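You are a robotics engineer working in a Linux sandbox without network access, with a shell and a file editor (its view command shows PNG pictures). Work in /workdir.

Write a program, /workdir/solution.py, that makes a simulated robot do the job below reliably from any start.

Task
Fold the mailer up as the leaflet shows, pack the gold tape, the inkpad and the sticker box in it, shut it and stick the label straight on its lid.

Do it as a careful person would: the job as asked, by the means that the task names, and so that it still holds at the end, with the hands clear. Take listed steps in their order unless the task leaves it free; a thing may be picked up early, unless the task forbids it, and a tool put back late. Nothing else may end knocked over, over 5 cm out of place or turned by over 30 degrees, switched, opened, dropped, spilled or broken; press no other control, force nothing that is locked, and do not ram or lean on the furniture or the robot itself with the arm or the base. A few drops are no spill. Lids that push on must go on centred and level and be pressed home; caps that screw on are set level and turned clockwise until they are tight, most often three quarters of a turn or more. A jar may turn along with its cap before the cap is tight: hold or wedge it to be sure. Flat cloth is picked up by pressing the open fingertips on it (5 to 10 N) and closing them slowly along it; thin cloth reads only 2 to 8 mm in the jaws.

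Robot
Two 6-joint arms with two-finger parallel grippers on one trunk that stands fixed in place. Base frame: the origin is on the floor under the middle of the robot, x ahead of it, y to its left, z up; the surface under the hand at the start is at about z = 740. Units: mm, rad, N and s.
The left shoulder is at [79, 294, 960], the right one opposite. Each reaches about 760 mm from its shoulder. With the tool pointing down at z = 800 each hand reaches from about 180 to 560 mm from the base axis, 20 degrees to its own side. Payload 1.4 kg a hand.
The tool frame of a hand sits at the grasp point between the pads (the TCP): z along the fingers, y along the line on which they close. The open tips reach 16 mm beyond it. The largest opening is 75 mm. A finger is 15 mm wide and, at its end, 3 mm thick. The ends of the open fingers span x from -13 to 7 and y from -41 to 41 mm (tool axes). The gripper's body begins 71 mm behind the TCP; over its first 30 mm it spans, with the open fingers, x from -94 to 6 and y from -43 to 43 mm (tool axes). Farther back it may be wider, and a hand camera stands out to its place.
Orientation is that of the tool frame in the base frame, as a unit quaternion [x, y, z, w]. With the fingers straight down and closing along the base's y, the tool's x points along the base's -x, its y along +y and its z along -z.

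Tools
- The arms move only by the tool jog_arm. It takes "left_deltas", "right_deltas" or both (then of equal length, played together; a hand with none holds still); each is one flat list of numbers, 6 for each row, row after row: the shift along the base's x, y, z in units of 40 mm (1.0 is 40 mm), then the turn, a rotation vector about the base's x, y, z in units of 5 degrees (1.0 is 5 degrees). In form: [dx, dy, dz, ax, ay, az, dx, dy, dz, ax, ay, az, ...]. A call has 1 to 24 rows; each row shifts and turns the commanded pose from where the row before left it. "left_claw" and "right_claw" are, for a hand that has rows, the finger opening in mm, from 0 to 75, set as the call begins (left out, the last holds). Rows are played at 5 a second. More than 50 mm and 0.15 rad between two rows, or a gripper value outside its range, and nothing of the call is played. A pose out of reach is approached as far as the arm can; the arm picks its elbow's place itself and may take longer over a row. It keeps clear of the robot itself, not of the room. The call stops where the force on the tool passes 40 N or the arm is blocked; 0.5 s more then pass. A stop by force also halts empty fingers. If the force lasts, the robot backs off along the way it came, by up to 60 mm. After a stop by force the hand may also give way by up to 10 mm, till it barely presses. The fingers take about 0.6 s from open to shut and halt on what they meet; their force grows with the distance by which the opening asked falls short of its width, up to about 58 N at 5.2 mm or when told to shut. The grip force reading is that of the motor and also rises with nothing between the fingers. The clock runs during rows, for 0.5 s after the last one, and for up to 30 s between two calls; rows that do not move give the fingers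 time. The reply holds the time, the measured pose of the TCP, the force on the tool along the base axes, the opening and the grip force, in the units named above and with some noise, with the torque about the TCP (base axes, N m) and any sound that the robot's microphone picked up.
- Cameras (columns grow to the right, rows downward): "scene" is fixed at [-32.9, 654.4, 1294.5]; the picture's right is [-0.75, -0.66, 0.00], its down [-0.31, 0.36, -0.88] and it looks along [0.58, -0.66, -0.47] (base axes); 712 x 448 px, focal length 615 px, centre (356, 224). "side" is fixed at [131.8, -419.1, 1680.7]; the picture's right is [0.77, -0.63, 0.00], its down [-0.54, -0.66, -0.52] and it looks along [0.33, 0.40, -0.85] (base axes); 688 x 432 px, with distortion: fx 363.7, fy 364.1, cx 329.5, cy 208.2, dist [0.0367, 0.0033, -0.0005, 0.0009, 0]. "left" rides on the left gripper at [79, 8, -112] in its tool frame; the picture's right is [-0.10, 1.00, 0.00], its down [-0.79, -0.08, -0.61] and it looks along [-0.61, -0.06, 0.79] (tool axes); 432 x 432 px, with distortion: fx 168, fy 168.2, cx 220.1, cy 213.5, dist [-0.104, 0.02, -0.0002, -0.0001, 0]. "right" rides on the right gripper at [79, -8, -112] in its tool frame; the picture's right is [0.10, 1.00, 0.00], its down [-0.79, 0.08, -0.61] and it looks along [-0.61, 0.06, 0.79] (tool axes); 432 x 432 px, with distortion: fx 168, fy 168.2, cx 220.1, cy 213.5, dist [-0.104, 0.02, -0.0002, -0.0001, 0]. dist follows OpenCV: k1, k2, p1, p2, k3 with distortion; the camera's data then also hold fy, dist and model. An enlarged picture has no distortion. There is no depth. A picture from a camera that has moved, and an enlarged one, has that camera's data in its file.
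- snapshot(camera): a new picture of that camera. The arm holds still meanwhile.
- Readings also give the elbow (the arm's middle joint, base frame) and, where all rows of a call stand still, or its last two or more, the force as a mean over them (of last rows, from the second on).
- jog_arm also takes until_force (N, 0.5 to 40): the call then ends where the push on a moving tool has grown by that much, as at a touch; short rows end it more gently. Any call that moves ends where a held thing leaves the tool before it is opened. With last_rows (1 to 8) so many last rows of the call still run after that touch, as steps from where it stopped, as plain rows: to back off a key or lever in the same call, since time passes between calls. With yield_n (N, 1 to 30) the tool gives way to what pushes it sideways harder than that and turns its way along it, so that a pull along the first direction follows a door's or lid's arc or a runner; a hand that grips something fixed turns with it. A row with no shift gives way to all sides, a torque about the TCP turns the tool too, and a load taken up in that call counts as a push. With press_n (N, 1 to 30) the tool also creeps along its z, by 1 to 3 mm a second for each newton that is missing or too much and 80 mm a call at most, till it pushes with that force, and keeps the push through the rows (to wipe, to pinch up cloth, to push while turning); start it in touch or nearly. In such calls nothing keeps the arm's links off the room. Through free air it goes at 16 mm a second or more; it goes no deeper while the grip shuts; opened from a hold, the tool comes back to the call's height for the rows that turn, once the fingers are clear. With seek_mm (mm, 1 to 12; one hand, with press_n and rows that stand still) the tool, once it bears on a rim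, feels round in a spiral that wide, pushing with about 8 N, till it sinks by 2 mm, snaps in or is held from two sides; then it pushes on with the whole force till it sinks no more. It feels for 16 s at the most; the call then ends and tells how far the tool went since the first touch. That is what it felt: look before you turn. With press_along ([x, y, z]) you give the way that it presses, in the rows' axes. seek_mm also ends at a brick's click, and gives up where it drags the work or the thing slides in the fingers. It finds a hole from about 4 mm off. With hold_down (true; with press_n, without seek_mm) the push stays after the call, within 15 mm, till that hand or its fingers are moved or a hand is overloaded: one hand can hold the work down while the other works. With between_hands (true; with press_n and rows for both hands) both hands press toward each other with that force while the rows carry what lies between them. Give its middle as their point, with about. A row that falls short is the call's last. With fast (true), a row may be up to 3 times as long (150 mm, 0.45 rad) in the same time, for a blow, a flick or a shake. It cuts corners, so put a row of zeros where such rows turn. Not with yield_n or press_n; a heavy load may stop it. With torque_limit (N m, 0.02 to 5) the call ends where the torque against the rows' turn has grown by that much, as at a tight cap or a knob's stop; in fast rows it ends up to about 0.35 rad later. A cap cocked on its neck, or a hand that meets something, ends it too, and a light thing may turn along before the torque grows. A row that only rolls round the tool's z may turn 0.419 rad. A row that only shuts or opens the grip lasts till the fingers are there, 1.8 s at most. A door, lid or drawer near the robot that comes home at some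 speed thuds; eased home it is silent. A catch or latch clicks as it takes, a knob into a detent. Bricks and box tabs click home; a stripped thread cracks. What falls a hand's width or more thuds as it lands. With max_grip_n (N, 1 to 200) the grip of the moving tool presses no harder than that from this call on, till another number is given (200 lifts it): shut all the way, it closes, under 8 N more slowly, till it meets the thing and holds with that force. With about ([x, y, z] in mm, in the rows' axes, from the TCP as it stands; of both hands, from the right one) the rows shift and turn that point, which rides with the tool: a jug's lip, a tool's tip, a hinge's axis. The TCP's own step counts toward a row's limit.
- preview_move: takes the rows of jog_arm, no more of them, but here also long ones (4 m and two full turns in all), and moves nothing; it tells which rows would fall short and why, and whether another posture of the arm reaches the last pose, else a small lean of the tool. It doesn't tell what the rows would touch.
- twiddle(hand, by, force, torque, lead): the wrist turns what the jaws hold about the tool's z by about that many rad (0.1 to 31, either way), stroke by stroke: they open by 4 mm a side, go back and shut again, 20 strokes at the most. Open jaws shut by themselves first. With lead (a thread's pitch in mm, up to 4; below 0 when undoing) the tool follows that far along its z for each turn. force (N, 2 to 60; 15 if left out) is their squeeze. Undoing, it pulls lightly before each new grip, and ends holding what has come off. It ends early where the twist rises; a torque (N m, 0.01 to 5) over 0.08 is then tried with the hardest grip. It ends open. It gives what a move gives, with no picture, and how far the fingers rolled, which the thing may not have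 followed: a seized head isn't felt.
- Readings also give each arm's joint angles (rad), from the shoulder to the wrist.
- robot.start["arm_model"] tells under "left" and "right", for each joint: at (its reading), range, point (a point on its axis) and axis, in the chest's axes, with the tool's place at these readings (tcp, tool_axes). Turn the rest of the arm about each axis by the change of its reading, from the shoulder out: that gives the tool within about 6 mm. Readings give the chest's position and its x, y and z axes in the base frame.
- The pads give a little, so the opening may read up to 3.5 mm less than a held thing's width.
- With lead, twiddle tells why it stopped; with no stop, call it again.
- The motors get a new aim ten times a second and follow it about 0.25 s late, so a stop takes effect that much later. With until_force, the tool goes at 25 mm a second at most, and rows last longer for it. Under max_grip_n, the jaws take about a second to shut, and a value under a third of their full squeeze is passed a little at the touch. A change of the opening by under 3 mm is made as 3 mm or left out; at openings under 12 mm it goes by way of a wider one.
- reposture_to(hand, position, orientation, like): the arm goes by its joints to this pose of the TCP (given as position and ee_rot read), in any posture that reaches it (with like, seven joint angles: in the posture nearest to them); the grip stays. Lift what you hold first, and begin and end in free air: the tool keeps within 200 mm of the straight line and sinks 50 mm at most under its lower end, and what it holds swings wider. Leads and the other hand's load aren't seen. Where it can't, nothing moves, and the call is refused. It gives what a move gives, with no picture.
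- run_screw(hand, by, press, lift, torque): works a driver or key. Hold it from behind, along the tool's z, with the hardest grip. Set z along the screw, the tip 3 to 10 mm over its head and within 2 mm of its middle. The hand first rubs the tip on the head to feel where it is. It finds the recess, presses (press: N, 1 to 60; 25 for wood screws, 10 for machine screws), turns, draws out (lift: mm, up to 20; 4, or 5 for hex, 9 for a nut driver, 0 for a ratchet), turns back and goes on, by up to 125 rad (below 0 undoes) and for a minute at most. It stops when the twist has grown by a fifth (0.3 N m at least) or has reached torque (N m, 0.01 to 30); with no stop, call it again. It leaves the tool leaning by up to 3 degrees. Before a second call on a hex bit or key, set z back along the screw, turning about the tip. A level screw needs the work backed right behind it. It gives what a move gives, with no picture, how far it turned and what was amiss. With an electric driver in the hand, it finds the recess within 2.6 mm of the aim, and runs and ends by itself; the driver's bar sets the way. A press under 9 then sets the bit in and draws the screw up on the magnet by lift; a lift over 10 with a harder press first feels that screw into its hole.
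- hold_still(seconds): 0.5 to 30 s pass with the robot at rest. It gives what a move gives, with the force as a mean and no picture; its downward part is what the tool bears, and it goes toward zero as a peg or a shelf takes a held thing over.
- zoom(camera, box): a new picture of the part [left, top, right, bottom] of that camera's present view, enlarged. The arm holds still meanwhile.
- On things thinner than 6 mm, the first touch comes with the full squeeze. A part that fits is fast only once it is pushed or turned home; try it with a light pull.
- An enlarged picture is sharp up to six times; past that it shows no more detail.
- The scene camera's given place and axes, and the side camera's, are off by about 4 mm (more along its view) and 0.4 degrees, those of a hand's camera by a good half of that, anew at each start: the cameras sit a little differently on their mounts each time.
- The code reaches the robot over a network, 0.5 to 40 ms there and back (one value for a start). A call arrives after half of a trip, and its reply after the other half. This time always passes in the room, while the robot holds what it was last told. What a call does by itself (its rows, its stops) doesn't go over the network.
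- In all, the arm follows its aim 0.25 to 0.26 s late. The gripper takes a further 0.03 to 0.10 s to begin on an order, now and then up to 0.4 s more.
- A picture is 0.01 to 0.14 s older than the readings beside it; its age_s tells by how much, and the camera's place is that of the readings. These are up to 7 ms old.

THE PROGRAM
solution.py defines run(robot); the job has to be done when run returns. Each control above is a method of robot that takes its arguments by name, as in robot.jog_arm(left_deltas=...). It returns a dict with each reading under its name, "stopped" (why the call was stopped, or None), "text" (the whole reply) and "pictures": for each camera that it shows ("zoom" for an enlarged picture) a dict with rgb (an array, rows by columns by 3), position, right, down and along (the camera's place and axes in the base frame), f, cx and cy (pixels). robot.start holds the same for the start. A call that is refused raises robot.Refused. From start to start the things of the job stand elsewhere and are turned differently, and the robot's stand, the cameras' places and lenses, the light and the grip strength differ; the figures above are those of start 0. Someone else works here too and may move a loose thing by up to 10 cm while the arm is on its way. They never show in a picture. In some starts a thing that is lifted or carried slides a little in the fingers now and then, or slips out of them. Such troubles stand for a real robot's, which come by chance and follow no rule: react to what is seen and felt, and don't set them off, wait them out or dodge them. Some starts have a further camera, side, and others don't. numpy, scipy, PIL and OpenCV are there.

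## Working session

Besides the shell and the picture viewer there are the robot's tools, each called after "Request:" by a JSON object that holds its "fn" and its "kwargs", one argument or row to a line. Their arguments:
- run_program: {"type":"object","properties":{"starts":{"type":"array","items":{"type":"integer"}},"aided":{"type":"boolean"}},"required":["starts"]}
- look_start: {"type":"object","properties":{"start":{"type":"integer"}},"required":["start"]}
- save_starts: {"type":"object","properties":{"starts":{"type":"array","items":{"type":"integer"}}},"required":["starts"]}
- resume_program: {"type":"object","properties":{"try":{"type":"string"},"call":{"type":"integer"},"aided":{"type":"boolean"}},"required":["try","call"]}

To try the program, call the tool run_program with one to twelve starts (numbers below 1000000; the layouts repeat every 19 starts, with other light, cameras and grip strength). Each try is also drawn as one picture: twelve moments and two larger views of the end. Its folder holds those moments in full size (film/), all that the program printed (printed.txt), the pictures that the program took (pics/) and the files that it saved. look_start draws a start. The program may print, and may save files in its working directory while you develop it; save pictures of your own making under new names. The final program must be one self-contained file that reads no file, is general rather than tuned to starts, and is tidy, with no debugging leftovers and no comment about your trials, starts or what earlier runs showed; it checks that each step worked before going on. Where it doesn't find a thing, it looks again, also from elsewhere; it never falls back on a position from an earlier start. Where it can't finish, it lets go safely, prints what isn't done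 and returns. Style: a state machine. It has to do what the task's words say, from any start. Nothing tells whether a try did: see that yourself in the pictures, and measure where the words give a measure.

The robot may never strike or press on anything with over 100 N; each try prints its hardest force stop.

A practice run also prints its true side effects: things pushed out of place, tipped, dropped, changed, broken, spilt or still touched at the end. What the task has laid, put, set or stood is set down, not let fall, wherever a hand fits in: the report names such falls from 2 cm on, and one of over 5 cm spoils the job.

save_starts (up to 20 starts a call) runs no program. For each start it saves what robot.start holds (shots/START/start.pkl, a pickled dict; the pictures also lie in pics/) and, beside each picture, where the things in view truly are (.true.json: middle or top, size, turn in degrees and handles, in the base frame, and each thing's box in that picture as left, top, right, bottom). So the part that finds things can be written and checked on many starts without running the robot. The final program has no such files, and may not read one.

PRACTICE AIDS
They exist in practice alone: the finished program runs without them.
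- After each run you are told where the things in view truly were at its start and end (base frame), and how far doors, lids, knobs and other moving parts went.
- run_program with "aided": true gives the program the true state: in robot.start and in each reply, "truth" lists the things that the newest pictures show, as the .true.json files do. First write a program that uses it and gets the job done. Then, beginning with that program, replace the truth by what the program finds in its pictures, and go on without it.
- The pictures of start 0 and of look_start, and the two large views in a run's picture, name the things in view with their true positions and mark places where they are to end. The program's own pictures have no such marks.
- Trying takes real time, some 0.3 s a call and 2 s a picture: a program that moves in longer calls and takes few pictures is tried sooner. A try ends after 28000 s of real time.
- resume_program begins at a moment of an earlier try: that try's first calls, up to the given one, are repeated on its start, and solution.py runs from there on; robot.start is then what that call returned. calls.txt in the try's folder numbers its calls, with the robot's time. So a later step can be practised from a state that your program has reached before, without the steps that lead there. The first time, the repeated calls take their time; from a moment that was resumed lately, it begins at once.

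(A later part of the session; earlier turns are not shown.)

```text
truly, at the start (base frame, mm): mailer middle [298.0, 86.0, 753.0], turned -80.0 degrees; gold tape middle [523.0, 436.0, 760.0], turned 12.0 degrees; mailer inside top [302.0, 87.0, 755.0], turned -80.0 degrees; inkpad middle [418.0, 355.0, 760.0], turned -14.0 degrees; sticker box middle [348.0, 364.0, 760.0], turned -39.0 degrees; label middle [371.0, -214.0, 827.0], turned -93.0 degrees; mailer right front ear middle [244.0, -35.0, 753.0], turned to -0.0 degrees (shut 90.0, open 0.0); mailer right outer wall middle [319.0, -29.0, 753.0], turned to 0.0 degrees (shut 90.0, open 0.0); mailer right wall top middle [324.0, -57.0, 753.0], turned to -0.0 degrees (shut 90.0, open 0.0); mailer right inner wall middle [329.0, -85.0, 753.0], turned to -0.0 degrees (shut 90.0, open 0.0); mailer front wall middle [223.0, 72.0, 753.0], turned to 0.0 degrees (shut 90.0, open 0.0); mailer right back ear middle [392.0, -8.0, 753.0], turned to 0.0 degrees (shut 90.0, open 0.0); mailer left inner wall middle [267.0, 257.0, 753.0], turned to -0.0 degrees (shut 90.0, open 0.0); blue project board middle [355.0, 77.0, 746.0], turned -93.0 degrees; mailer left wall top middle [272.0, 229.0, 753.0], turned to -0.0 degrees (shut 90.0, open 0.0); mailer back wall middle [374.0, 100.0, 753.0], turned to -0.0 degrees (shut 90.0, open 0.0)
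truly, at the end (base frame, mm): mailer middle [401.0, 17.0, 753.0], turned -93.0 degrees; gold tape middle [408.0, -38.0, 763.0], turned -87.0 degrees; inkpad middle [406.0, 6.0, 763.0], turned -94.0 degrees; sticker box middle [406.0, 54.0, 763.0], turned -96.0 degrees; label middle [399.0, 16.0, 804.0], turned -95.0 degrees; label feeder middle [426.0, -217.0, 789.0], turned -93.0 degrees; mailer right wall top middle [397.0, -70.0, 804.0], turned to 91.7 degrees (shut 90.0, open 0.0); mailer left wall top middle [406.0, 105.0, 804.0], turned to 91.5 degrees (shut 90.0, open 0.0); mailer left front ear middle [376.0, 106.0, 778.0], turned to 89.4 degrees (shut 90.0, open 0.0); mailer right front ear middle [367.0, -69.0, 778.0], turned to 89.4 degrees (shut 90.0, open 0.0); mailer left outer wall middle [406.0, 108.0, 779.0], turned to 89.4 degrees (shut 90.0, open 0.0); mailer right outer wall middle [397.0, -74.0, 779.0], turned to 89.4 degrees (shut 90.0, open 0.0); mailer left inner wall middle [406.0, 101.0, 780.0], turned to 87.7 degrees (shut 90.0, open 0.0); mailer right inner wall middle [397.0, -67.0, 780.0], turned to 87.5 degrees (shut 90.0, open 0.0); mailer left lid wing middle [406.0, 96.0, 784.0], turned to 91.0 degrees (shut 90.0, open 0.0); mailer right lid wing middle [398.0, -62.0, 784.0], turned to 91.1 degrees (shut 90.0, open 0.0)
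truly, parts that move: mailer right front ear turns from 90 (shut) to 0 (open) degrees: -0 at the start, -24.9 to 147.1 on the way, 89.4 at the end; mailer right outer wall turns from 90 (shut) to 0 (open) degrees: 0 at the start, -0.1 to 90.5 on the way, 89.4 at the end; mailer right wall top turns from 90 (shut) to 0 (open) degrees: -0 at the start, -1.8 to 100.1 on the way, 91.7 at the end; mailer right inner wall turns from 90 (shut) to 0 (open) degrees: -0 at the start, -1.6 to 111.7 on the way, 87.5 at the end; mailer front wall turns from 90 (shut) to 0 (open) degrees: 0 at the start, 0 to 145.1 on the way, 89.3 at the end; mailer right back ear turns from 90 (shut) to 0 (open) degrees: 0 at the start, -33.1 to 143.7 on the way, 89.4 at the end; mailer left inner wall turns from 90 (shut) to 0 (open) degrees: -0 at the start, -0 to 111 on the way, 87.7 at the end; mailer left wall top turns from 90 (shut) to 0 (open) degrees: -0 at the start, -0 to 99 on the way, 91.5 at the end
raise walls: the right hand has no room for this
raise walls: the right hand has no room for this
lid: the finger has slipped on the flap

start 147: the program ran to its end; ended at 1165 s after 603 calls; force stops 0; side effects: none; picture: runs/108_start147/film.png
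truly, at the start (base frame, mm): mailer middle [430.0, 93.0, 753.0], turned -89.0 degrees; gold tape middle [554.0, 458.0, 760.0], turned 120.0 degrees; mailer inside top [434.0, 93.0, 755.0], turned -89.0 degrees; inkpad middle [437.0, 343.0, 760.0], turned 31.0 degrees; sticker box middle [598.0, 255.0, 760.0], turned 179.0 degrees; label middle [539.0, -195.0, 827.0], turned -89.0 degrees; mailer right front ear middle [356.0, -18.0, 753.0], turned to -0.0 degrees (shut 90.0, open 0.0); mailer front wall middle [353.0, 92.0, 753.0], turned to 0.0 degrees (shut 90.0, open 0.0); mailer right outer wall middle [432.0, -23.0, 753.0], turned to 0.0 degrees (shut 90.0, open 0.0); mailer right wall top middle [432.0, -52.0, 753.0], turned to -0.0 degrees (shut 90.0, open 0.0); mailer right inner wall middle [433.0, -80.0, 753.0], turned to -0.0 degrees (shut 90.0, open 0.0); mailer left front ear middle [352.0, 201.0, 753.0], turned to -0.0 degrees (shut 90.0, open 0.0); mailer left inner wall middle [426.0, 266.0, 753.0], turned to -0.0 degrees (shut 90.0, open 0.0); mailer left wall top middle [427.0, 238.0, 753.0], turned to -0.0 degrees (shut 90.0, open 0.0); mailer left outer wall middle [427.0, 210.0, 753.0], turned to 0.0 degrees (shut 90.0, open 0.0); mailer right back ear middle [507.0, -15.0, 753.0], turned to 0.0 degrees (shut 90.0, open 0.0)
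truly, at the end (base frame, mm): mailer middle [410.0, 21.0, 753.0], turned -93.0 degrees; gold tape middle [408.0, 26.0, 763.0], turned 27.0 degrees; mailer inside top [414.0, 21.0, 755.0], turned -93.0 degrees; inkpad middle [410.0, 66.0, 763.0], turned -91.0 degrees; sticker box middle [405.0, -24.0, 763.0], turned 86.0 degrees; label middle [409.0, 21.0, 804.0], turned -93.0 degrees; mailer left wall top middle [415.0, 108.0, 804.0], turned to 90.9 degrees (shut 90.0, open 0.0); mailer right wall top middle [405.0, -67.0, 805.0], turned to 90.3 degrees (shut 90.0, open 0.0); mailer left front ear middle [385.0, 110.0, 778.0], turned to 89.4 degrees (shut 90.0, open 0.0); mailer left outer wall middle [415.0, 112.0, 779.0], turned to 89.4 degrees (shut 90.0, open 0.0); mailer right front ear middle [376.0, -65.0, 778.0], turned to 89.4 degrees (shut 90.0, open 0.0); mailer right outer wall middle [405.0, -70.0, 779.0], turned to 89.4 degrees (shut 90.0, open 0.0); mailer left lid wing middle [415.0, 101.0, 784.0], turned to 88.7 degrees (shut 90.0, open 0.0); mailer left inner wall middle [415.0, 105.0, 780.0], turned to 88.3 degrees (shut 90.0, open 0.0); mailer right lid wing middle [406.0, -59.0, 784.0], turned to 88.7 degrees (shut 90.0, open 0.0); mailer right inner wall middle [405.0, -63.0, 780.0], turned to 88.9 degrees (shut 90.0, open 0.0)
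truly, parts that move: mailer right front ear turns from 90 (shut) to 0 (open) degrees: -0 at the start, -17.8 to 143.2 on the way, 89.4 at the end; mailer front wall turns from 90 (shut) to 0 (open) degrees: 0 at the start, 0 to 142.5 on the way, 89.3 at the end; mailer right outer wall turns from 90 (shut) to 0 (open) degrees: 0 at the start, 0 to 90.5 on the way, 89.4 at the end; mailer right wall top turns from 90 (shut) to 0 (open) degrees: -0 at the start, -0 to 100 on the way, 90.3 at the end; mailer right inner wall turns from 90 (shut) to 0 (open) degrees: -0 at the start, -0 to 109.3 on the way, 88.9 at the end; mailer left front ear turns from 90 (shut) to 0 (open) degrees: -0 at the start, -17.8 to 148.9 on the way, 89.4 at the end; mailer left inner wall turns from 90 (shut) to 0 (open) degrees: -0 at the start, -0 to 111.3 on the way, 88.3 at the end; mailer left wall top turns from 90 (shut) to 0 (open) degrees: -0 at the start, -0 to 99.1 on the way, 90.9 at the end

start 149: the program ran to its end; ended at 1267 s after 605 calls; force stops 0; side effects: none; picture: runs/108_start149/film.png
truly, at the start (base frame, mm): mailer middle [422.0, 24.0, 753.0], turned -91.0 degrees; gold tape middle [677.0, 125.0, 760.0], turned 178.0 degrees; mailer inside top [426.0, 24.0, 755.0], turned -91.0 degrees; inkpad middle [628.0, 344.0, 760.0], turned 115.0 degrees; sticker box middle [613.0, 201.0, 760.0], turned 121.0 degrees; label middle [519.0, -269.0, 827.0], turned -91.0 degrees; mailer right front ear middle [343.0, -84.0, 753.0], turned to -0.0 degrees (shut 90.0, open 0.0); mailer right wall top middle [418.0, -122.0, 753.0], turned to -0.0 degrees (shut 90.0, open 0.0); mailer right inner wall middle [417.0, -150.0, 753.0], turned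 to -0.0 degrees (shut 90.0, open 0.0); mailer right outer wall middle [419.0, -93.0, 753.0], turned to 0.0 degrees (shut 90.0, open 0.0); mailer front wall middle [345.0, 26.0, 753.0], turned to 0.0 degrees (shut 90.0, open 0.0); mailer right back ear middle [495.0, -88.0, 753.0], turned to 0.0 degrees (shut 90.0, open 0.0); mailer back wall middle [499.0, 22.0, 753.0], turned to -0.0 degrees (shut 90.0, open 0.0); blue project board middle [495.0, 22.0, 746.0], turned -91.0 degrees; mailer left front ear middle [349.0, 135.0, 753.0], turned to -0.0 degrees (shut 90.0, open 0.0); mailer right lid wing middle [573.0, -78.0, 753.0], turned to 0.0 degrees (shut 90.0, open 0.0)
truly, at the end (base frame, mm): mailer middle [393.0, 27.0, 753.0], turned -93.0 degrees; gold tape middle [388.0, -16.0, 763.0], turned 103.0 degrees; mailer inside top [397.0, 27.0, 755.0], turned -93.0 degrees; inkpad middle [394.0, 75.0, 763.0], turned -5.0 degrees; sticker box middle [390.0, 31.0, 763.0], turned 86.0 degrees; label middle [399.0, 31.0, 805.0], turned -92.0 degrees; mailer right wall top middle [388.0, -61.0, 804.0], turned to 92.2 degrees (shut 90.0, open 0.0); mailer left wall top middle [397.0, 114.0, 804.0], turned to 90.6 degrees (shut 90.0, open 0.0); mailer right front ear middle [359.0, -59.0, 778.0], turned to 89.4 degrees (shut 90.0, open 0.0); mailer left front ear middle [368.0, 116.0, 778.0], turned to 89.4 degrees (shut 90.0, open 0.0); mailer right outer wall middle [388.0, -64.0, 779.0], turned to 89.5 degrees (shut 90.0, open 0.0); mailer left outer wall middle [398.0, 118.0, 779.0], turned to 89.4 degrees (shut 90.0, open 0.0); mailer right inner wall middle [388.0, -57.0, 780.0], turned to 87.0 degrees (shut 90.0, open 0.0); mailer right lid wing middle [389.0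, -52.0, 784.0], turned to 90.5 degrees (shut 90.0, open 0.0); mailer left lid wing middle [397.0, 107.0, 784.0], turned to 88.7 degrees (shut 90.0, open 0.0); mailer left inner wall middle [397.0, 111.0, 780.0], turned to 88.6 degrees (shut 90.0, open 0.0)
truly, parts that move: mailer right front ear turns from 90 (shut) to 0 (open) degrees: -0 at the start, -14.3 to 153.8 on the way, 89.4 at the end; mailer right wall top turns from 90 (shut) to 0 (open) degrees: -0 at the start, -0 to 99.9 on the way, 92.2 at the end; mailer right inner wall turns from 90 (shut) to 0 (open) degrees: -0 at the start, -0 to 106.6 on the way, 87 at the end; mailer right outer wall turns from 90 (shut) to 0 (open) degrees: 0 at the start, 0 to 90.5 on the way, 89.5 at the end; mailer front wall turns from 90 (shut) to 0 (open) degrees: 0 at the start, 0 to 141.5 on the way, 89.3 at the end; mailer right back ear turns from 90 (shut) to 0 (open) degrees: 0 at the start, -30 to 141.2 on the way, 89.4 at the end; mailer back wall turns from 90 (shut) to 0 (open) degrees: -0 at the start, -0 to 148.9 on the way, 91.2 at the end; mailer left front ear turns from 90 (shut) to 0 (open) degrees: -0 at the start, -14.3 to 149.3 on the way, 89.4 at the end

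start 152: the program ran to its end; ended at 1370 s after 663 calls; force stops 0; side effects: none; picture: runs/108_start152/film.png
truly, at the start (base frame, mm): mailer middle [474.0, -51.0, 753.0], turned -84.0 degrees; gold tape middle [622.0, 376.0, 760.0], turned 85.0 degrees; mailer inside top [478.0, -50.0, 755.0], turned -84.0 degrees; inkpad middle [671.0, 239.0, 760.0], turned -163.0 degrees; sticker box middle [672.0, 169.0, 760.0], turned 176.0 degrees; label middle [552.0, -279.0, 827.0], turned -89.0 degrees; mailer right front ear middle [409.0, -167.0, 753.0], turned to -0.0 degrees (shut 90.0, open 0.0); mailer right inner wall middle [490.0, -223.0, 753.0], turned to -0.0 degrees (shut 90.0, open 0.0); mailer right wall top middle [488.0, -196.0, 753.0], turned to -0.0 degrees (shut 90.0, open 0.0); mailer right outer wall middle [485.0, -167.0, 753.0], turned to 0.0 degrees (shut 90.0, open 0.0); label feeder middle [607.0, -278.0, 789.0], turned -89.0 degrees; letter b peg middle [628.0, -563.0, 764.0], turned -180.0 degrees; letter o peg middle [628.0, -605.0, 764.0], turned -90.0 degrees; mailer front wall middle [397.0, -58.0, 753.0], turned to 0.0 degrees (shut 90.0, open 0.0)
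truly, at the end (base frame, mm): mailer middle [425.0, 27.0, 753.0], turned -93.0 degrees; gold tape middle [425.0, 69.0, 763.0], turned 3.0 degrees; mailer inside top [429.0, 27.0, 755.0], turned -93.0 degrees; inkpad middle [421.0, -21.0, 763.0], turned 84.0 degrees; sticker box middle [424.0, 23.0, 763.0], turned 86.0 degrees; label middle [427.0, 29.0, 804.0], turned -93.0 degrees; mailer right wall top middle [420.0, -60.0, 804.0], turned to 93.5 degrees (shut 90.0, open 0.0); mailer left wall top middle [430.0, 115.0, 804.0], turned to 94.8 degrees (shut 90.0, open 0.0); mailer right front ear middle [390.0, -58.0, 778.0], turned to 89.4 degrees (shut 90.0, open 0.0); mailer left front ear middle [400.0, 117.0, 778.0], turned to 89.4 degrees (shut 90.0, open 0.0); mailer right outer wall middle [420.0, -63.0, 779.0], turned to 89.5 degrees (shut 90.0, open 0.0); mailer left outer wall middle [430.0, 118.0, 779.0], turned to 89.5 degrees (shut 90.0, open 0.0); mailer right lid wing middle [421.0, -52.0, 784.0], turned to 88.7 degrees (shut 90.0, open 0.0); mailer right inner wall middle [420.0, -56.0, 779.0], turned to 85.7 degrees (shut 90.0, open 0.0); mailer left lid wing middle [430.0, 107.0, 784.0], turned to 88.7 degrees (shut 90.0, open 0.0); mailer left inner wall middle [429.0, 111.0, 779.0], turned to 84.4 degrees (shut 90.0, open 0.0)
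truly, parts that move: mailer right front ear turns from 90 (shut) to 0 (open) degrees: -0 at the start, -16.7 to 148.2 on the way, 89.4 at the end; mailer right inner wall turns from 90 (shut) to 0 (open) degrees: -0 at the start, -0 to 111.4 on the way, 85.7 at the end; mailer right wall top turns from 90 (shut) to 0 (open) degrees: -0 at the start, -0 to 99.5 on the way, 93.5 at the end; mailer right outer wall turns from 90 (shut) to 0 (open) degrees: 0 at the start, -0.2 to 90.5 on the way, 89.5 at the end; mailer front wall turns from 90 (shut) to 0 (open) degrees: 0 at the start, 0 to 142.2 on the way, 89.3 at the end; mailer right back ear turns from 90 (shut) to 0 (open) degrees: 0 at the start, -27.8 to 138.4 on the way, 89.4 at the end; mailer back wall turns from 90 (shut) to 0 (open) degrees: -0 at the start, -0 to 148.3 on the way, 91.2 at the end; mailer right lid wing turns from 90 (shut) to 0 (open) degrees: 0 at the start, 0 to 148.9 on the way, 88.7 at the end
right wing: the card is not in the jaws

start 153: the program ran to its end; ended at 1824 s after 914 calls; force stops 0; side effects: none; picture: runs/108_start153/film.png
truly, at the start (base frame, mm): mailer middle [554.0, 4.0, 753.0], turned 65.0 degrees; gold tape middle [442.0, 327.0, 760.0], turned -55.0 degrees; mailer inside top [550.0, 6.0, 755.0], turned 65.0 degrees; inkpad middle [641.0, 362.0, 760.0], turned -141.0 degrees; sticker box middle [535.0, 409.0, 760.0], turned -59.0 degrees; label middle [552.0, -266.0, 827.0], turned -86.0 degrees; mailer left lid wing middle [374.0, -21.0, 753.0], turned to 0.0 degrees (shut 90.0, open 0.0); mailer left back ear middle [439.0, -64.0, 753.0], turned to 0.0 degrees (shut 90.0, open 0.0); mailer tuck flap middle [350.0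, 98.0, 753.0], turned to -0.0 degrees (shut 90.0, open 0.0); mailer lid middle [415.0, 68.0, 753.0], turned to -0.0 degrees (shut 90.0, open 0.0); mailer left inner wall middle [481.0, -154.0, 753.0], turned to -0.0 degrees (shut 90.0, open 0.0); mailer left wall top middle [493.0, -128.0, 753.0], turned to -0.0 degrees (shut 90.0, open 0.0); mailer back wall middle [484.0, 36.0, 753.0], turned to -0.0 degrees (shut 90.0, open 0.0); mailer left outer wall middle [505.0, -102.0, 753.0], turned to 0.0 degrees (shut 90.0, open 0.0); blue project board middle [500.0, 21.0, 746.0], turned -86.0 degrees; mailer right lid wing middle [455.0, 157.0, 753.0], turned to 0.0 degrees (shut 90.0, open 0.0)
truly, at the end (base frame, mm): mailer middle [438.0, 57.0, 753.0], turned -93.0 degrees; gold tape middle [434.0, 49.0, 763.0], turned -167.0 degrees; mailer inside top [442.0, 57.0, 755.0], turned -93.0 degrees; inkpad middle [433.0, 4.0, 763.0], turned 87.0 degrees; sticker box middle [436.0, 95.0, 763.0], turned 87.0 degrees; label middle [440.0, 57.0, 804.0], turned -92.0 degrees; mailer left wall top middle [443.0, 145.0, 804.0], turned to 90.9 degrees (shut 90.0, open 0.0); mailer right wall top middle [434.0, -30.0, 804.0], turned to 91.5 degrees (shut 90.0, open 0.0); mailer left front ear middle [413.0, 146.0, 778.0], turned to 89.4 degrees (shut 90.0, open 0.0); mailer right front ear middle [404.0, -29.0, 778.0], turned to 89.4 degrees (shut 90.0, open 0.0); mailer left outer wall middle [443.0, 148.0, 779.0], turned to 89.4 degrees (shut 90.0, open 0.0); mailer right outer wall middle [433.0, -34.0, 779.0], turned to 89.4 degrees (shut 90.0, open 0.0); mailer left inner wall middle [442.0, 141.0, 780.0], turned to 88.2 degrees (shut 90.0, open 0.0); mailer right inner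 wall middle [434.0, -27.0, 780.0], turned to 87.7 degrees (shut 90.0, open 0.0); mailer left lid wing middle [443.0, 135.0, 784.0], turned to 93.9 degrees (shut 90.0, open 0.0); mailer right lid wing middle [434.0, -22.0, 784.0], turned to 90.5 degrees (shut 90.0, open 0.0)
truly, parts that move: mailer left lid wing turns from 90 (shut) to 0 (open) degrees: 0 at the start, -0.8 to 158.5 on the way, 93.9 at the end; mailer left back ear turns from 90 (shut) to 0 (open) degrees: 0 at the start, -21.6 to 137 on the way, 89.4 at the end; mailer tuck flap turns from 90 (shut) to 0 (open) degrees: -0 at the start, -1.2 to 119.8 on the way, 88 at the end; mailer lid turns from 90 (shut) to 0 (open) degrees: -0 at the start, -4.7 to 91.5 on the way, 91.5 at the end; mailer left inner wall turns from 90 (shut) to 0 (open) degrees: -0 at the start, -0 to 110 on the way, 88.2 at the end; mailer left wall top turns from 90 (shut) to 0 (open) degrees: -0 at the start, -0 to 99.1 on the way, 90.9 at the end; mailer back wall turns from 90 (shut) to 0 (open) degrees: -0 at the start, -0 to 148.3 on the way, 91.2 at the end; mailer left outer wall turns from 90 (shut) to 0 (open) degrees: 0 at the start, -2 to 90.5 on the way, 89.4 at the end
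front wall: the crease of the front stays at 12 degrees
third good: the sticker box has slipped out of the fingers
third good: the sticker box has slipped out of the fingers
lid: the finger has slipped on the flap

start 161: the program ran to its end; ended at 1585 s after 813 calls; force stops 0; side effects: none; picture: runs/108_start161/film.png
truly, at the start (base frame, mm): mailer middle [350.0, -62.0, 753.0], turned -8.0 degrees; gold tape middle [512.0, 183.0, 760.0], turned -1.0 degrees; mailer inside top [351.0, -58.0, 755.0], turned -8.0 degrees; inkpad middle [256.0, 300.0, 760.0], turned 60.0 degrees; sticker box middle [516.0, 295.0, 760.0], turned 148.0 degrees; label middle [355.0, -280.0, 827.0], turned -92.0 degrees; mailer tuck flap middle [382.0, 160.0, 753.0], turned to -0.0 degrees (shut 90.0, open 0.0); mailer lid middle [372.0, 89.0, 753.0], turned to -0.0 degrees (shut 90.0, open 0.0); mailer left lid wing middle [275.0, 104.0, 753.0], turned to 0.0 degrees (shut 90.0, open 0.0); mailer left outer wall middle [235.0, -45.0, 753.0], turned to 0.0 degrees (shut 90.0, open 0.0); mailer left wall top middle [206.0, -41.0, 753.0], turned to -0.0 degrees (shut 90.0, open 0.0); mailer left front ear middle [231.0, -121.0, 753.0], turned to -0.0 degrees (shut 90.0, open 0.0); mailer left inner wall middle [179.0, -37.0, 753.0], turned to -0.0 degrees (shut 90.0, open 0.0); mailer left back ear middle [252.0, 29.0, 753.0], turned to 0.0 degrees (shut 90.0, open 0.0); mailer front wall middle [339.0, -138.0, 753.0], turned to 0.0 degrees (shut 90.0, open 0.0); blue project board middle [336.0, 11.0, 746.0], turned -92.0 degrees
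truly, at the end (base frame, mm): mailer middle [405.0, 54.0, 753.0], turned -93.0 degrees; gold tape middle [402.0, 8.0, 763.0], turned -65.0 degrees; mailer inside top [409.0, 54.0, 755.0], turned -93.0 degrees; inkpad middle [409.0, 103.0, 763.0], turned -93.0 degrees; sticker box middle [406.0, 60.0, 763.0], turned 87.0 degrees; label middle [405.0, 56.0, 804.0], turned -92.0 degrees; mailer left wall top middle [410.0, 142.0, 805.0], turned to 90.4 degrees (shut 90.0, open 0.0); mailer right wall top middle [401.0, -33.0, 804.0], turned to 92.3 degrees (shut 90.0, open 0.0); mailer left front ear middle [380.0, 143.0, 778.0], turned to 89.4 degrees (shut 90.0, open 0.0); mailer left outer wall middle [410.0, 145.0, 779.0], turned to 89.4 degrees (shut 90.0, open 0.0); mailer right front ear middle [371.0, -32.0, 778.0], turned to 89.4 degrees (shut 90.0, open 0.0); mailer left inner wall middle [409.0, 138.0, 780.0], turned to 88.8 degrees (shut 90.0, open 0.0); mailer left lid wing middle [410.0, 134.0, 784.0], turned to 88.7 degrees (shut 90.0, open 0.0); mailer right outer wall middle [400.0, -37.0, 779.0], turned to 89.5 degrees (shut 90.0, open 0.0); mailer right lid wing middle [401.0, -25.0, 784.0], turned to 89.8 degrees (shut 90.0, open 0.0); mailer right inner wall middle [401.0, -29.0, 780.0], turned to 86.9 degrees (shut 90.0, open 0.0)
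truly, parts that move: mailer tuck flap turns from 90 (shut) to 0 (open) degrees: -0 at the start, -0 to 145.9 on the way, 88.2 at the end; mailer lid turns from 90 (shut) to 0 (open) degrees: -0 at the start, -4.6 to 91.3 on the way, 91.3 at the end; mailer left lid wing turns from 90 (shut) to 0 (open) degrees: 0 at the start, 0 to 145.3 on the way, 88.7 at the end; mailer left outer wall turns from 90 (shut) to 0 (open) degrees: 0 at the start, -0.1 to 90.5 on the way, 89.4 at the end; mailer left wall top turns from 90 (shut) to 0 (open) degrees: -0 at the start, -0 to 98.3 on the way, 90.4 at the end; mailer left front ear turns from 90 (shut) to 0 (open) degrees: -0 at the start, -9 to 147.6 on the way, 89.4 at the end; mailer left inner wall turns from 90 (shut) to 0 (open) degrees: -0 at the start, -0 to 110.2 on the way, 88.8 at the end; mailer left back ear turns from 90 (shut) to 0 (open) degrees: 0 at the start, -18.9 to 137.1 on the way, 89.4 at the end
arrange: the blank does not come into place
```

```bash
cd /workdir && md5sum solution.py && ls runs/108_start140 runs/108_start140/film && python3 -c "
import cv2;print(cv2.imread('runs/108_start140/film.png').shape)"; ls runs/108_start140/pics/*.png | sed 's/.*\///' | sort -n | tail -8 | tr '\n' ' '
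```

```text
bc20e1414bd2d166f3a74735ed056d62  solution.py
runs/108_start140:
calls.txt
film
film.png
pics
printed.txt
solution.py

runs/108_start140/film:
00_0s.png
01_36s.png
02_87s.png
03_144s.png
04_234s.png
05_333s.png
06_429s.png
07_628s.png
08_903s.png
09_1180s.png
10_1314s.png
11_1499s.png
(1000, 1280, 3)
761_zoom.png 762_left.png 763_right.png 766_zoom.png 767_left.png 768_right.png 769_zoom.png 770_zoom.png 
```

View /workdir/runs/108_start140/film.png

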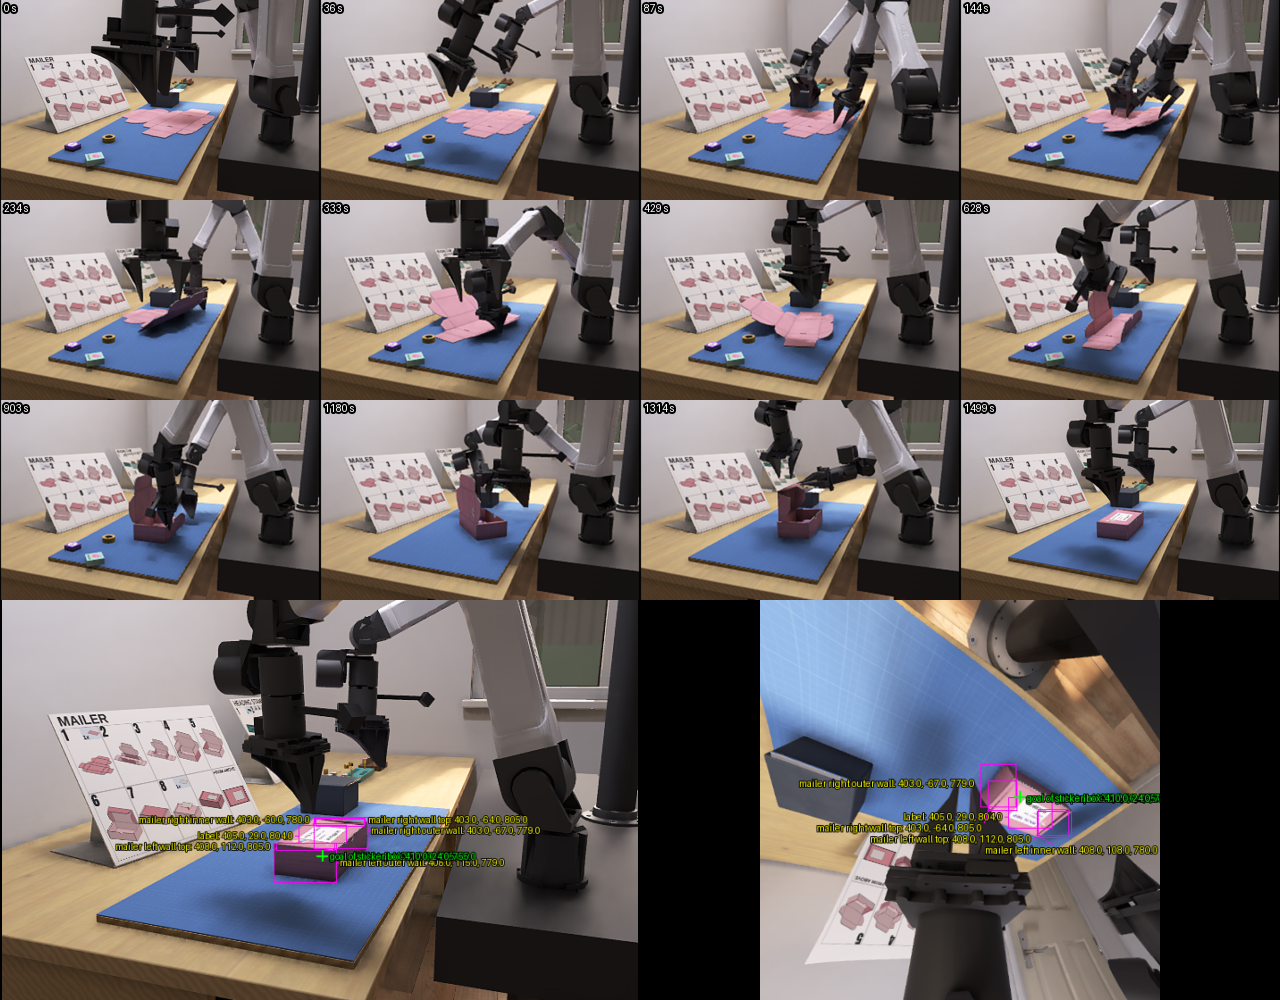

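```bash
cd /workdir && md5sum solution.py bak/final_108.py && ls runs | grep '^108' && ls runs/108_start149/pics | tail -8 && cat tools/mont.py
```

```text
bc20e1414bd2d166f3a74735ed056d62  solution.py
bc20e1414bd2d166f3a74735ed056d62  bak/final_108.py
108_start136
108_start138
108_start139
108_start140
108_start141
108_start144
108_start145
108_start147
108_start149
108_start152
108_start153
108_start161
653_left.json
653_left.png
654_right.json
654_right.png
655_zoom.json
655_zoom.png
656_zoom.json
656_zoom.png
#!/usr/bin/env python3
import sys
from PIL import Image, ImageDraw
def mont(files,out,cols=2,w=None,label=True):
    ims=[Image.open(f).convert('RGB') for f in files]
    if w: ims=[i.resize((w,int(i.height*w/i.width)),Image.LANCZOS) for i in ims]
    W=max(i.width for i in ims);H=max(i.height for i in ims)
    rows=(len(ims)+cols-1)//cols
    M=Image.new('RGB',(W*cols,H*rows))
    for k,i in enumerate(ims):
        if label:
            d=ImageDraw.Draw(i); t='/'.join(files[k].split('/')[-3:]); d.rectangle([0,0,6*len(t),11],fill=(0,0,0)); d.text((0,0),t,fill=(255,255,0))
        M.paste(i,((k%cols)*W,(k//cols)*H))
    M.save(out)
if __name__=='__main__':
    out,cols,w=sys.argv[1],int(sys.argv[2]),int(sys.argv[3])
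    mont(sys.argv[4:],out,cols,w or None)
```

```bash
cd /workdir && ls runs/108_start149 runs/108_start149/film && files=""; for d in runs/108_start*; do f=$(ls $d/pics/*_zoom.png | tail -1); files="$files $f"; done; python3 tools/mont.py /tmp/m.png 4 400 $files; echo $files
```

```text
runs/108_start149:
calls.txt
film
film.png
pics
printed.txt
solution.py

runs/108_start149/film:
00_0s.png
01_37s.png
02_82s.png
03_129s.png
04_213s.png
05_305s.png
06_381s.png
07_552s.png
08_781s.png
09_1021s.png
10_1135s.png
11_1267s.png
runs/108_start136/pics/639_zoom.png runs/108_start138/pics/702_zoom.png runs/108_start139/pics/650_zoom.png runs/108_start140/pics/770_zoom.png runs/108_start141/pics/797_zoom.png runs/108_start144/pics/657_zoom.png runs/108_start145/pics/939_zoom.png runs/108_start147/pics/657_zoom.png runs/108_start149/pics/656_zoom.png runs/108_start152/pics/714_zoom.png runs/108_start153/pics/974_zoom.png runs/108_start161/pics/870_zoom.png
```

View /tmp/m.png

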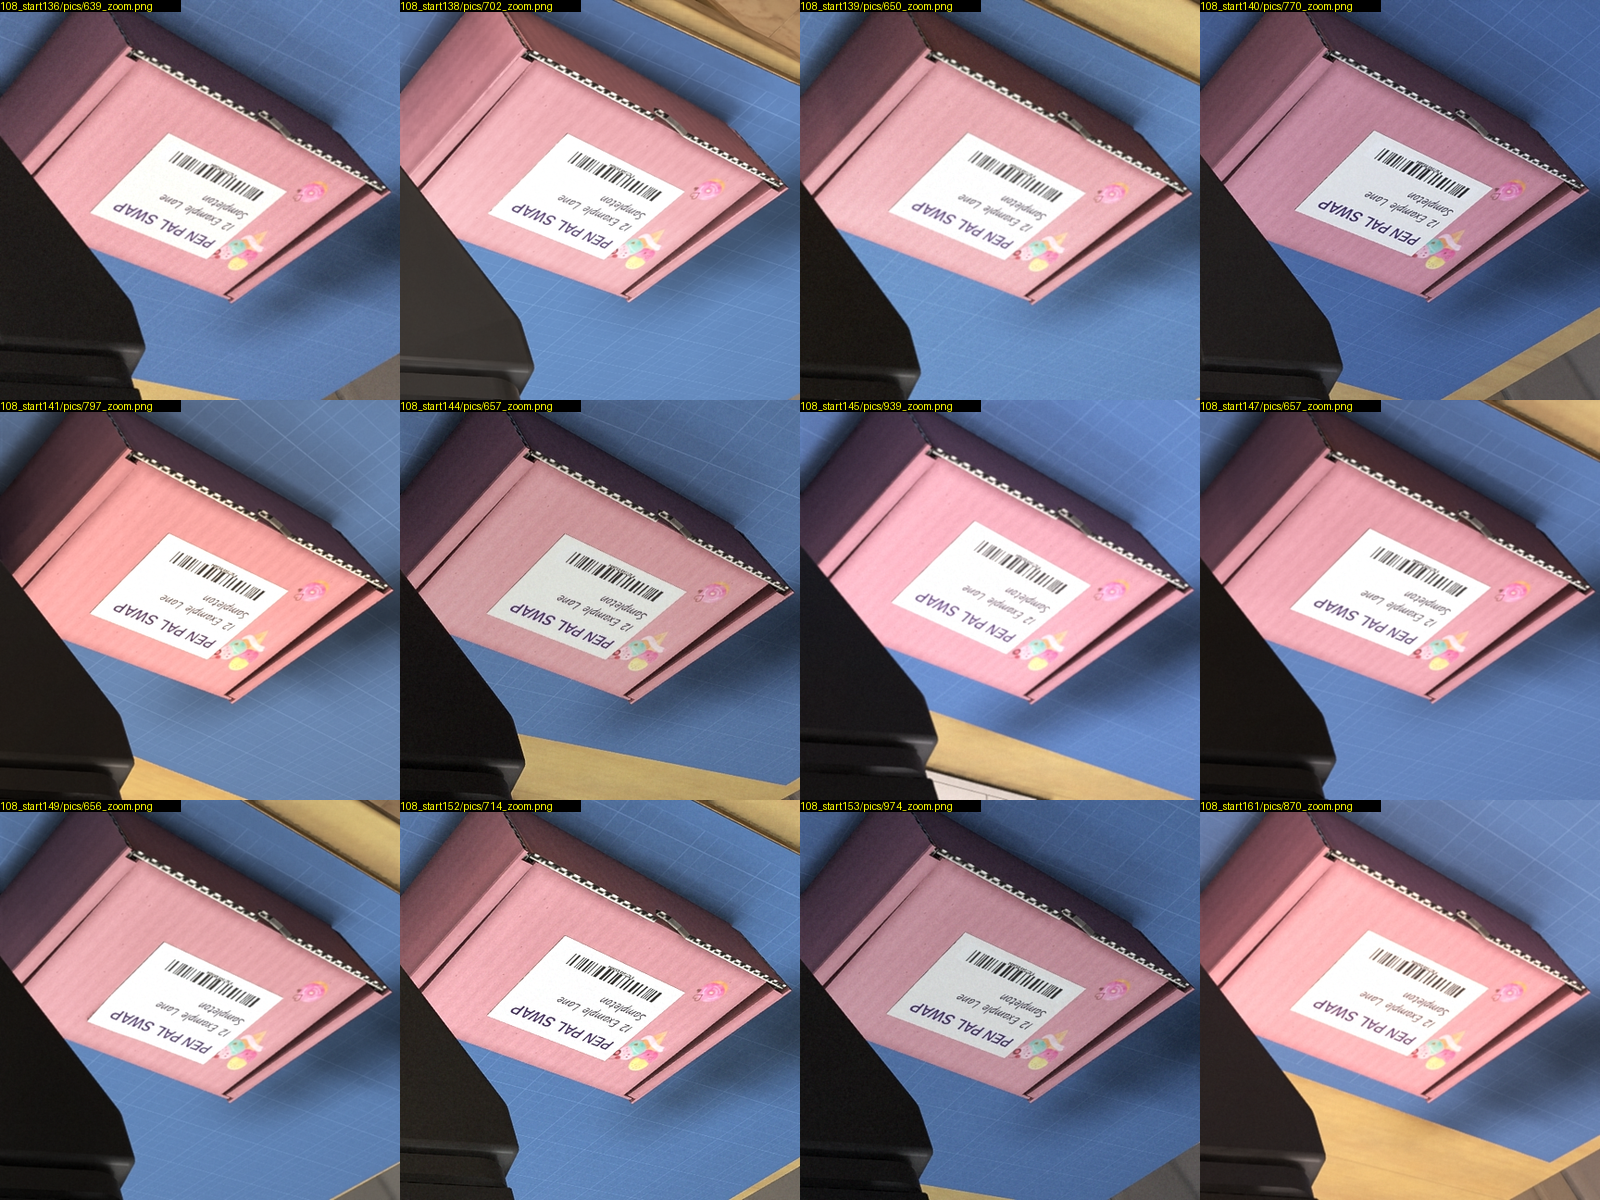

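```bash
cd /workdir && python3 tools/mont.py /tmp/m2.png 2 760 runs/108_start149/pics/655_zoom.png runs/108_start149/pics/656_zoom.png runs/108_start147/pics/656_zoom.png runs/108_start147/pics/657_zoom.png; cat runs/108_start140/printed.txt | head -50; ls runs/108_start140/film; head -5 runs/108_start140/calls.txt | cut -c1-200; head -c 600 runs/108_start140/pics/770_zoom.json
```

```text
raise walls: the right hand has no clear way
raise walls: the right hand has no room for this
raise walls: the card is not in the jaws
00_0s.png
01_36s.png
02_87s.png
03_144s.png
04_234s.png
05_333s.png
06_429s.png
07_628s.png
08_903s.png
09_1180s.png
10_1314s.png
11_1499s.png
1 0.1 s snapshot
2 0.1 s snapshot
3 0.1 s snapshot
4 9.5 s jog_arm
5 9.5 s zoom
{"position": [278.3, -222.5, 1016.8], "right": [-0.4517, 0.886, 0.1051], "down": [0.7137, 0.2881, 0.6384], "along": [0.5353, 0.3634, -0.7625], "f": 704.3, "cx": -97.6, "cy": 140.1, "age_s": 0.031}
```

View /tmp/m2.png

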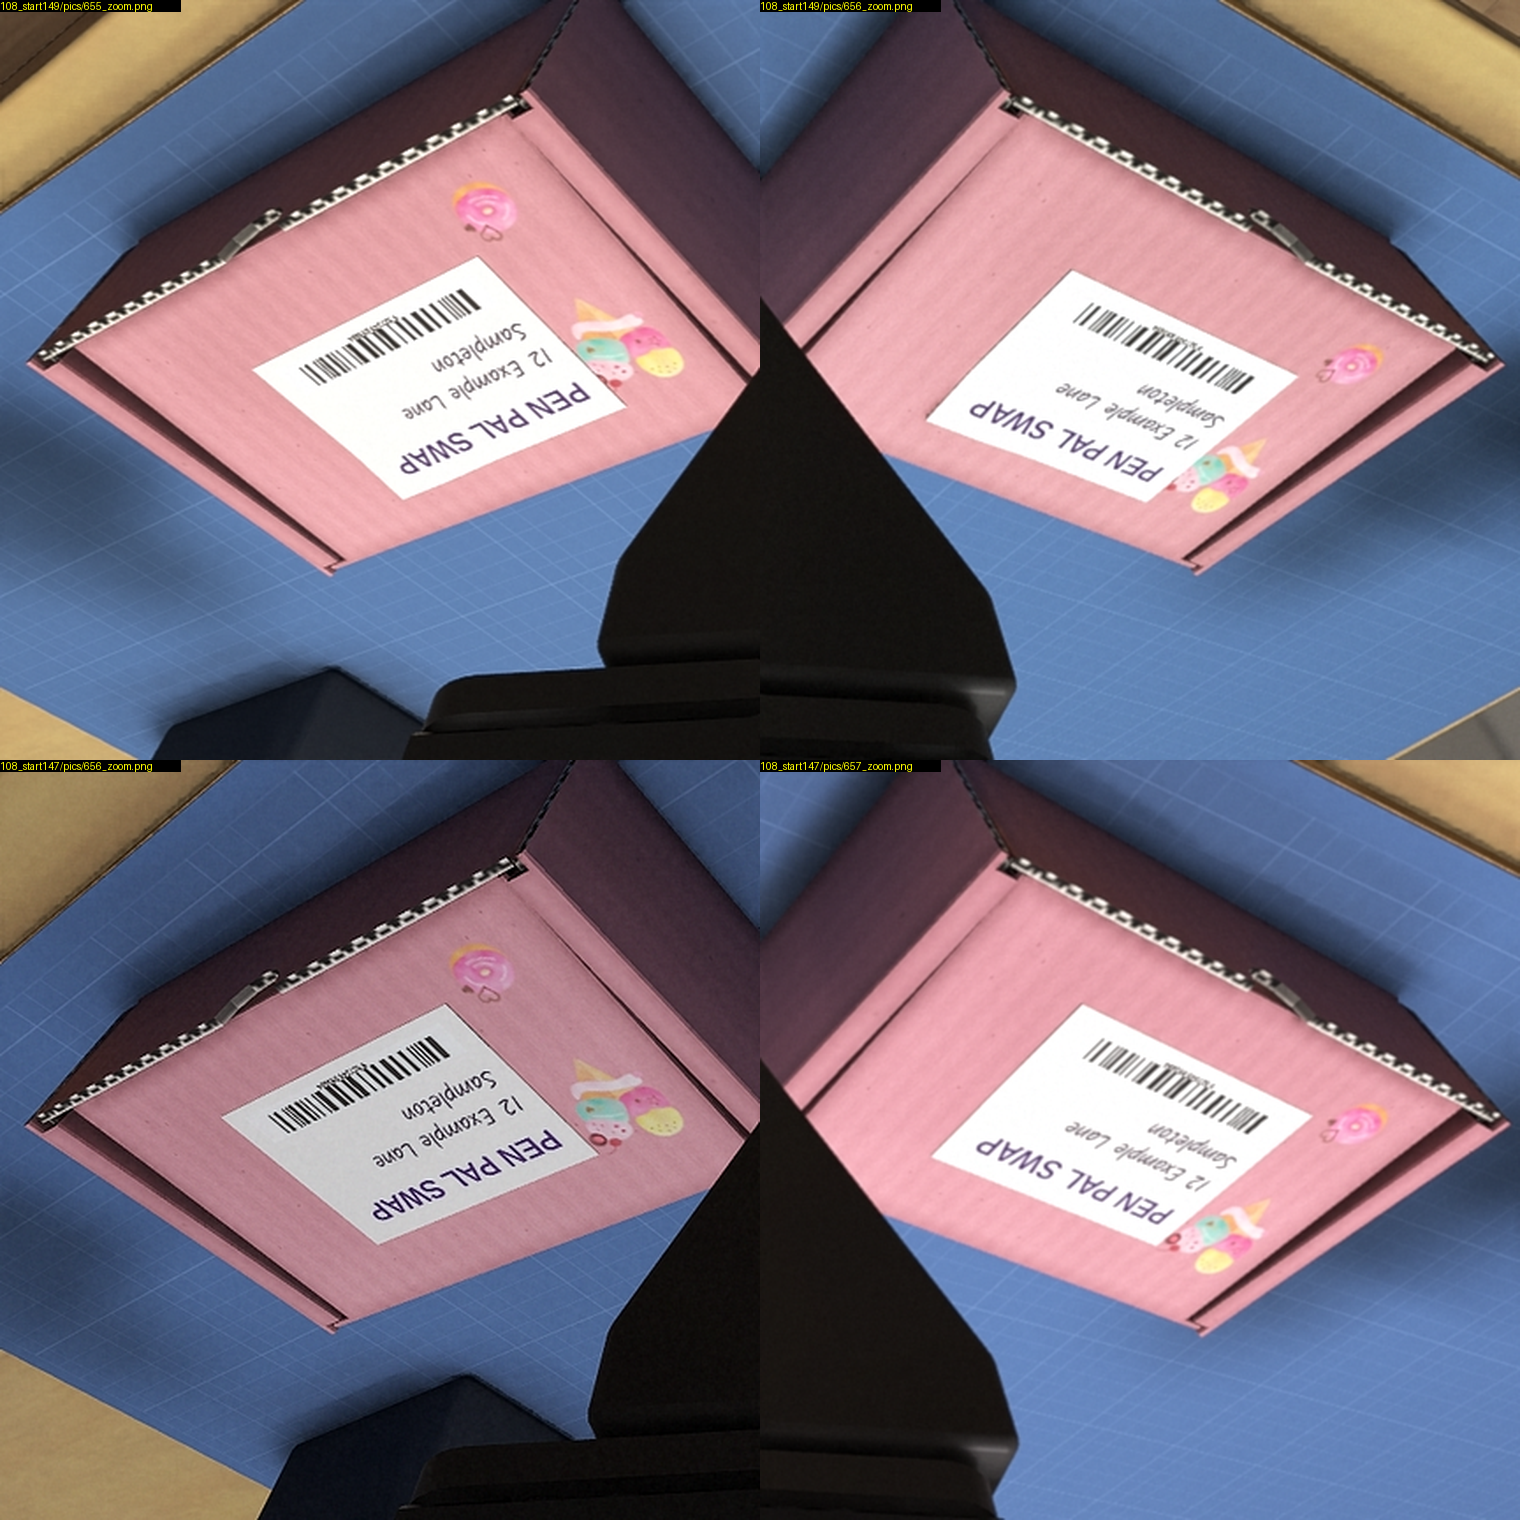

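```bash
cd /workdir && python3 - <<'E'
from PIL import Image
a=Image.open('runs/108_start149/pics/656_zoom.png'); b=Image.open('runs/108_start147/pics/657_zoom.png'); print(a.size)
s=a.width/760
box=[int(v*s) for v in (140,240,380,480)]
M=Image.new('RGB',(1400,700))
M.paste(a.crop(box).resize((700,700),Image.LANCZOS),(0,0)); M.paste(b.crop(box).resize((700,700),Image.LANCZOS),(700,0))
M.save('/tmp/m3.png')
E
python3 tools/mont.py /tmp/m4.png 4 400 runs/108_start*/film/09_*.png; grep -n "TRIES\|^STATES\|^def run\|^class " solution.py | head -40
```

```text
(432, 432)
16:class Trouble(Exception):
114:class Belief:
173:class Arm:
311:class Rig:
497:class Panel:
594:class View:
721:class Mailer:
955:class Figure:
1092:class Shape:
1133:class Block:
1148:class Room:
1330:class Hands:
1596:class Course:
1650:class Bench(Hands):
1790:class Folding(Bench):
2273:class Finishing(Folding):
2753:TRIES = 4
2756:class Job(Finishing):
2830:                if self.failures[name] == TRIES:
2835:def run(robot):
```

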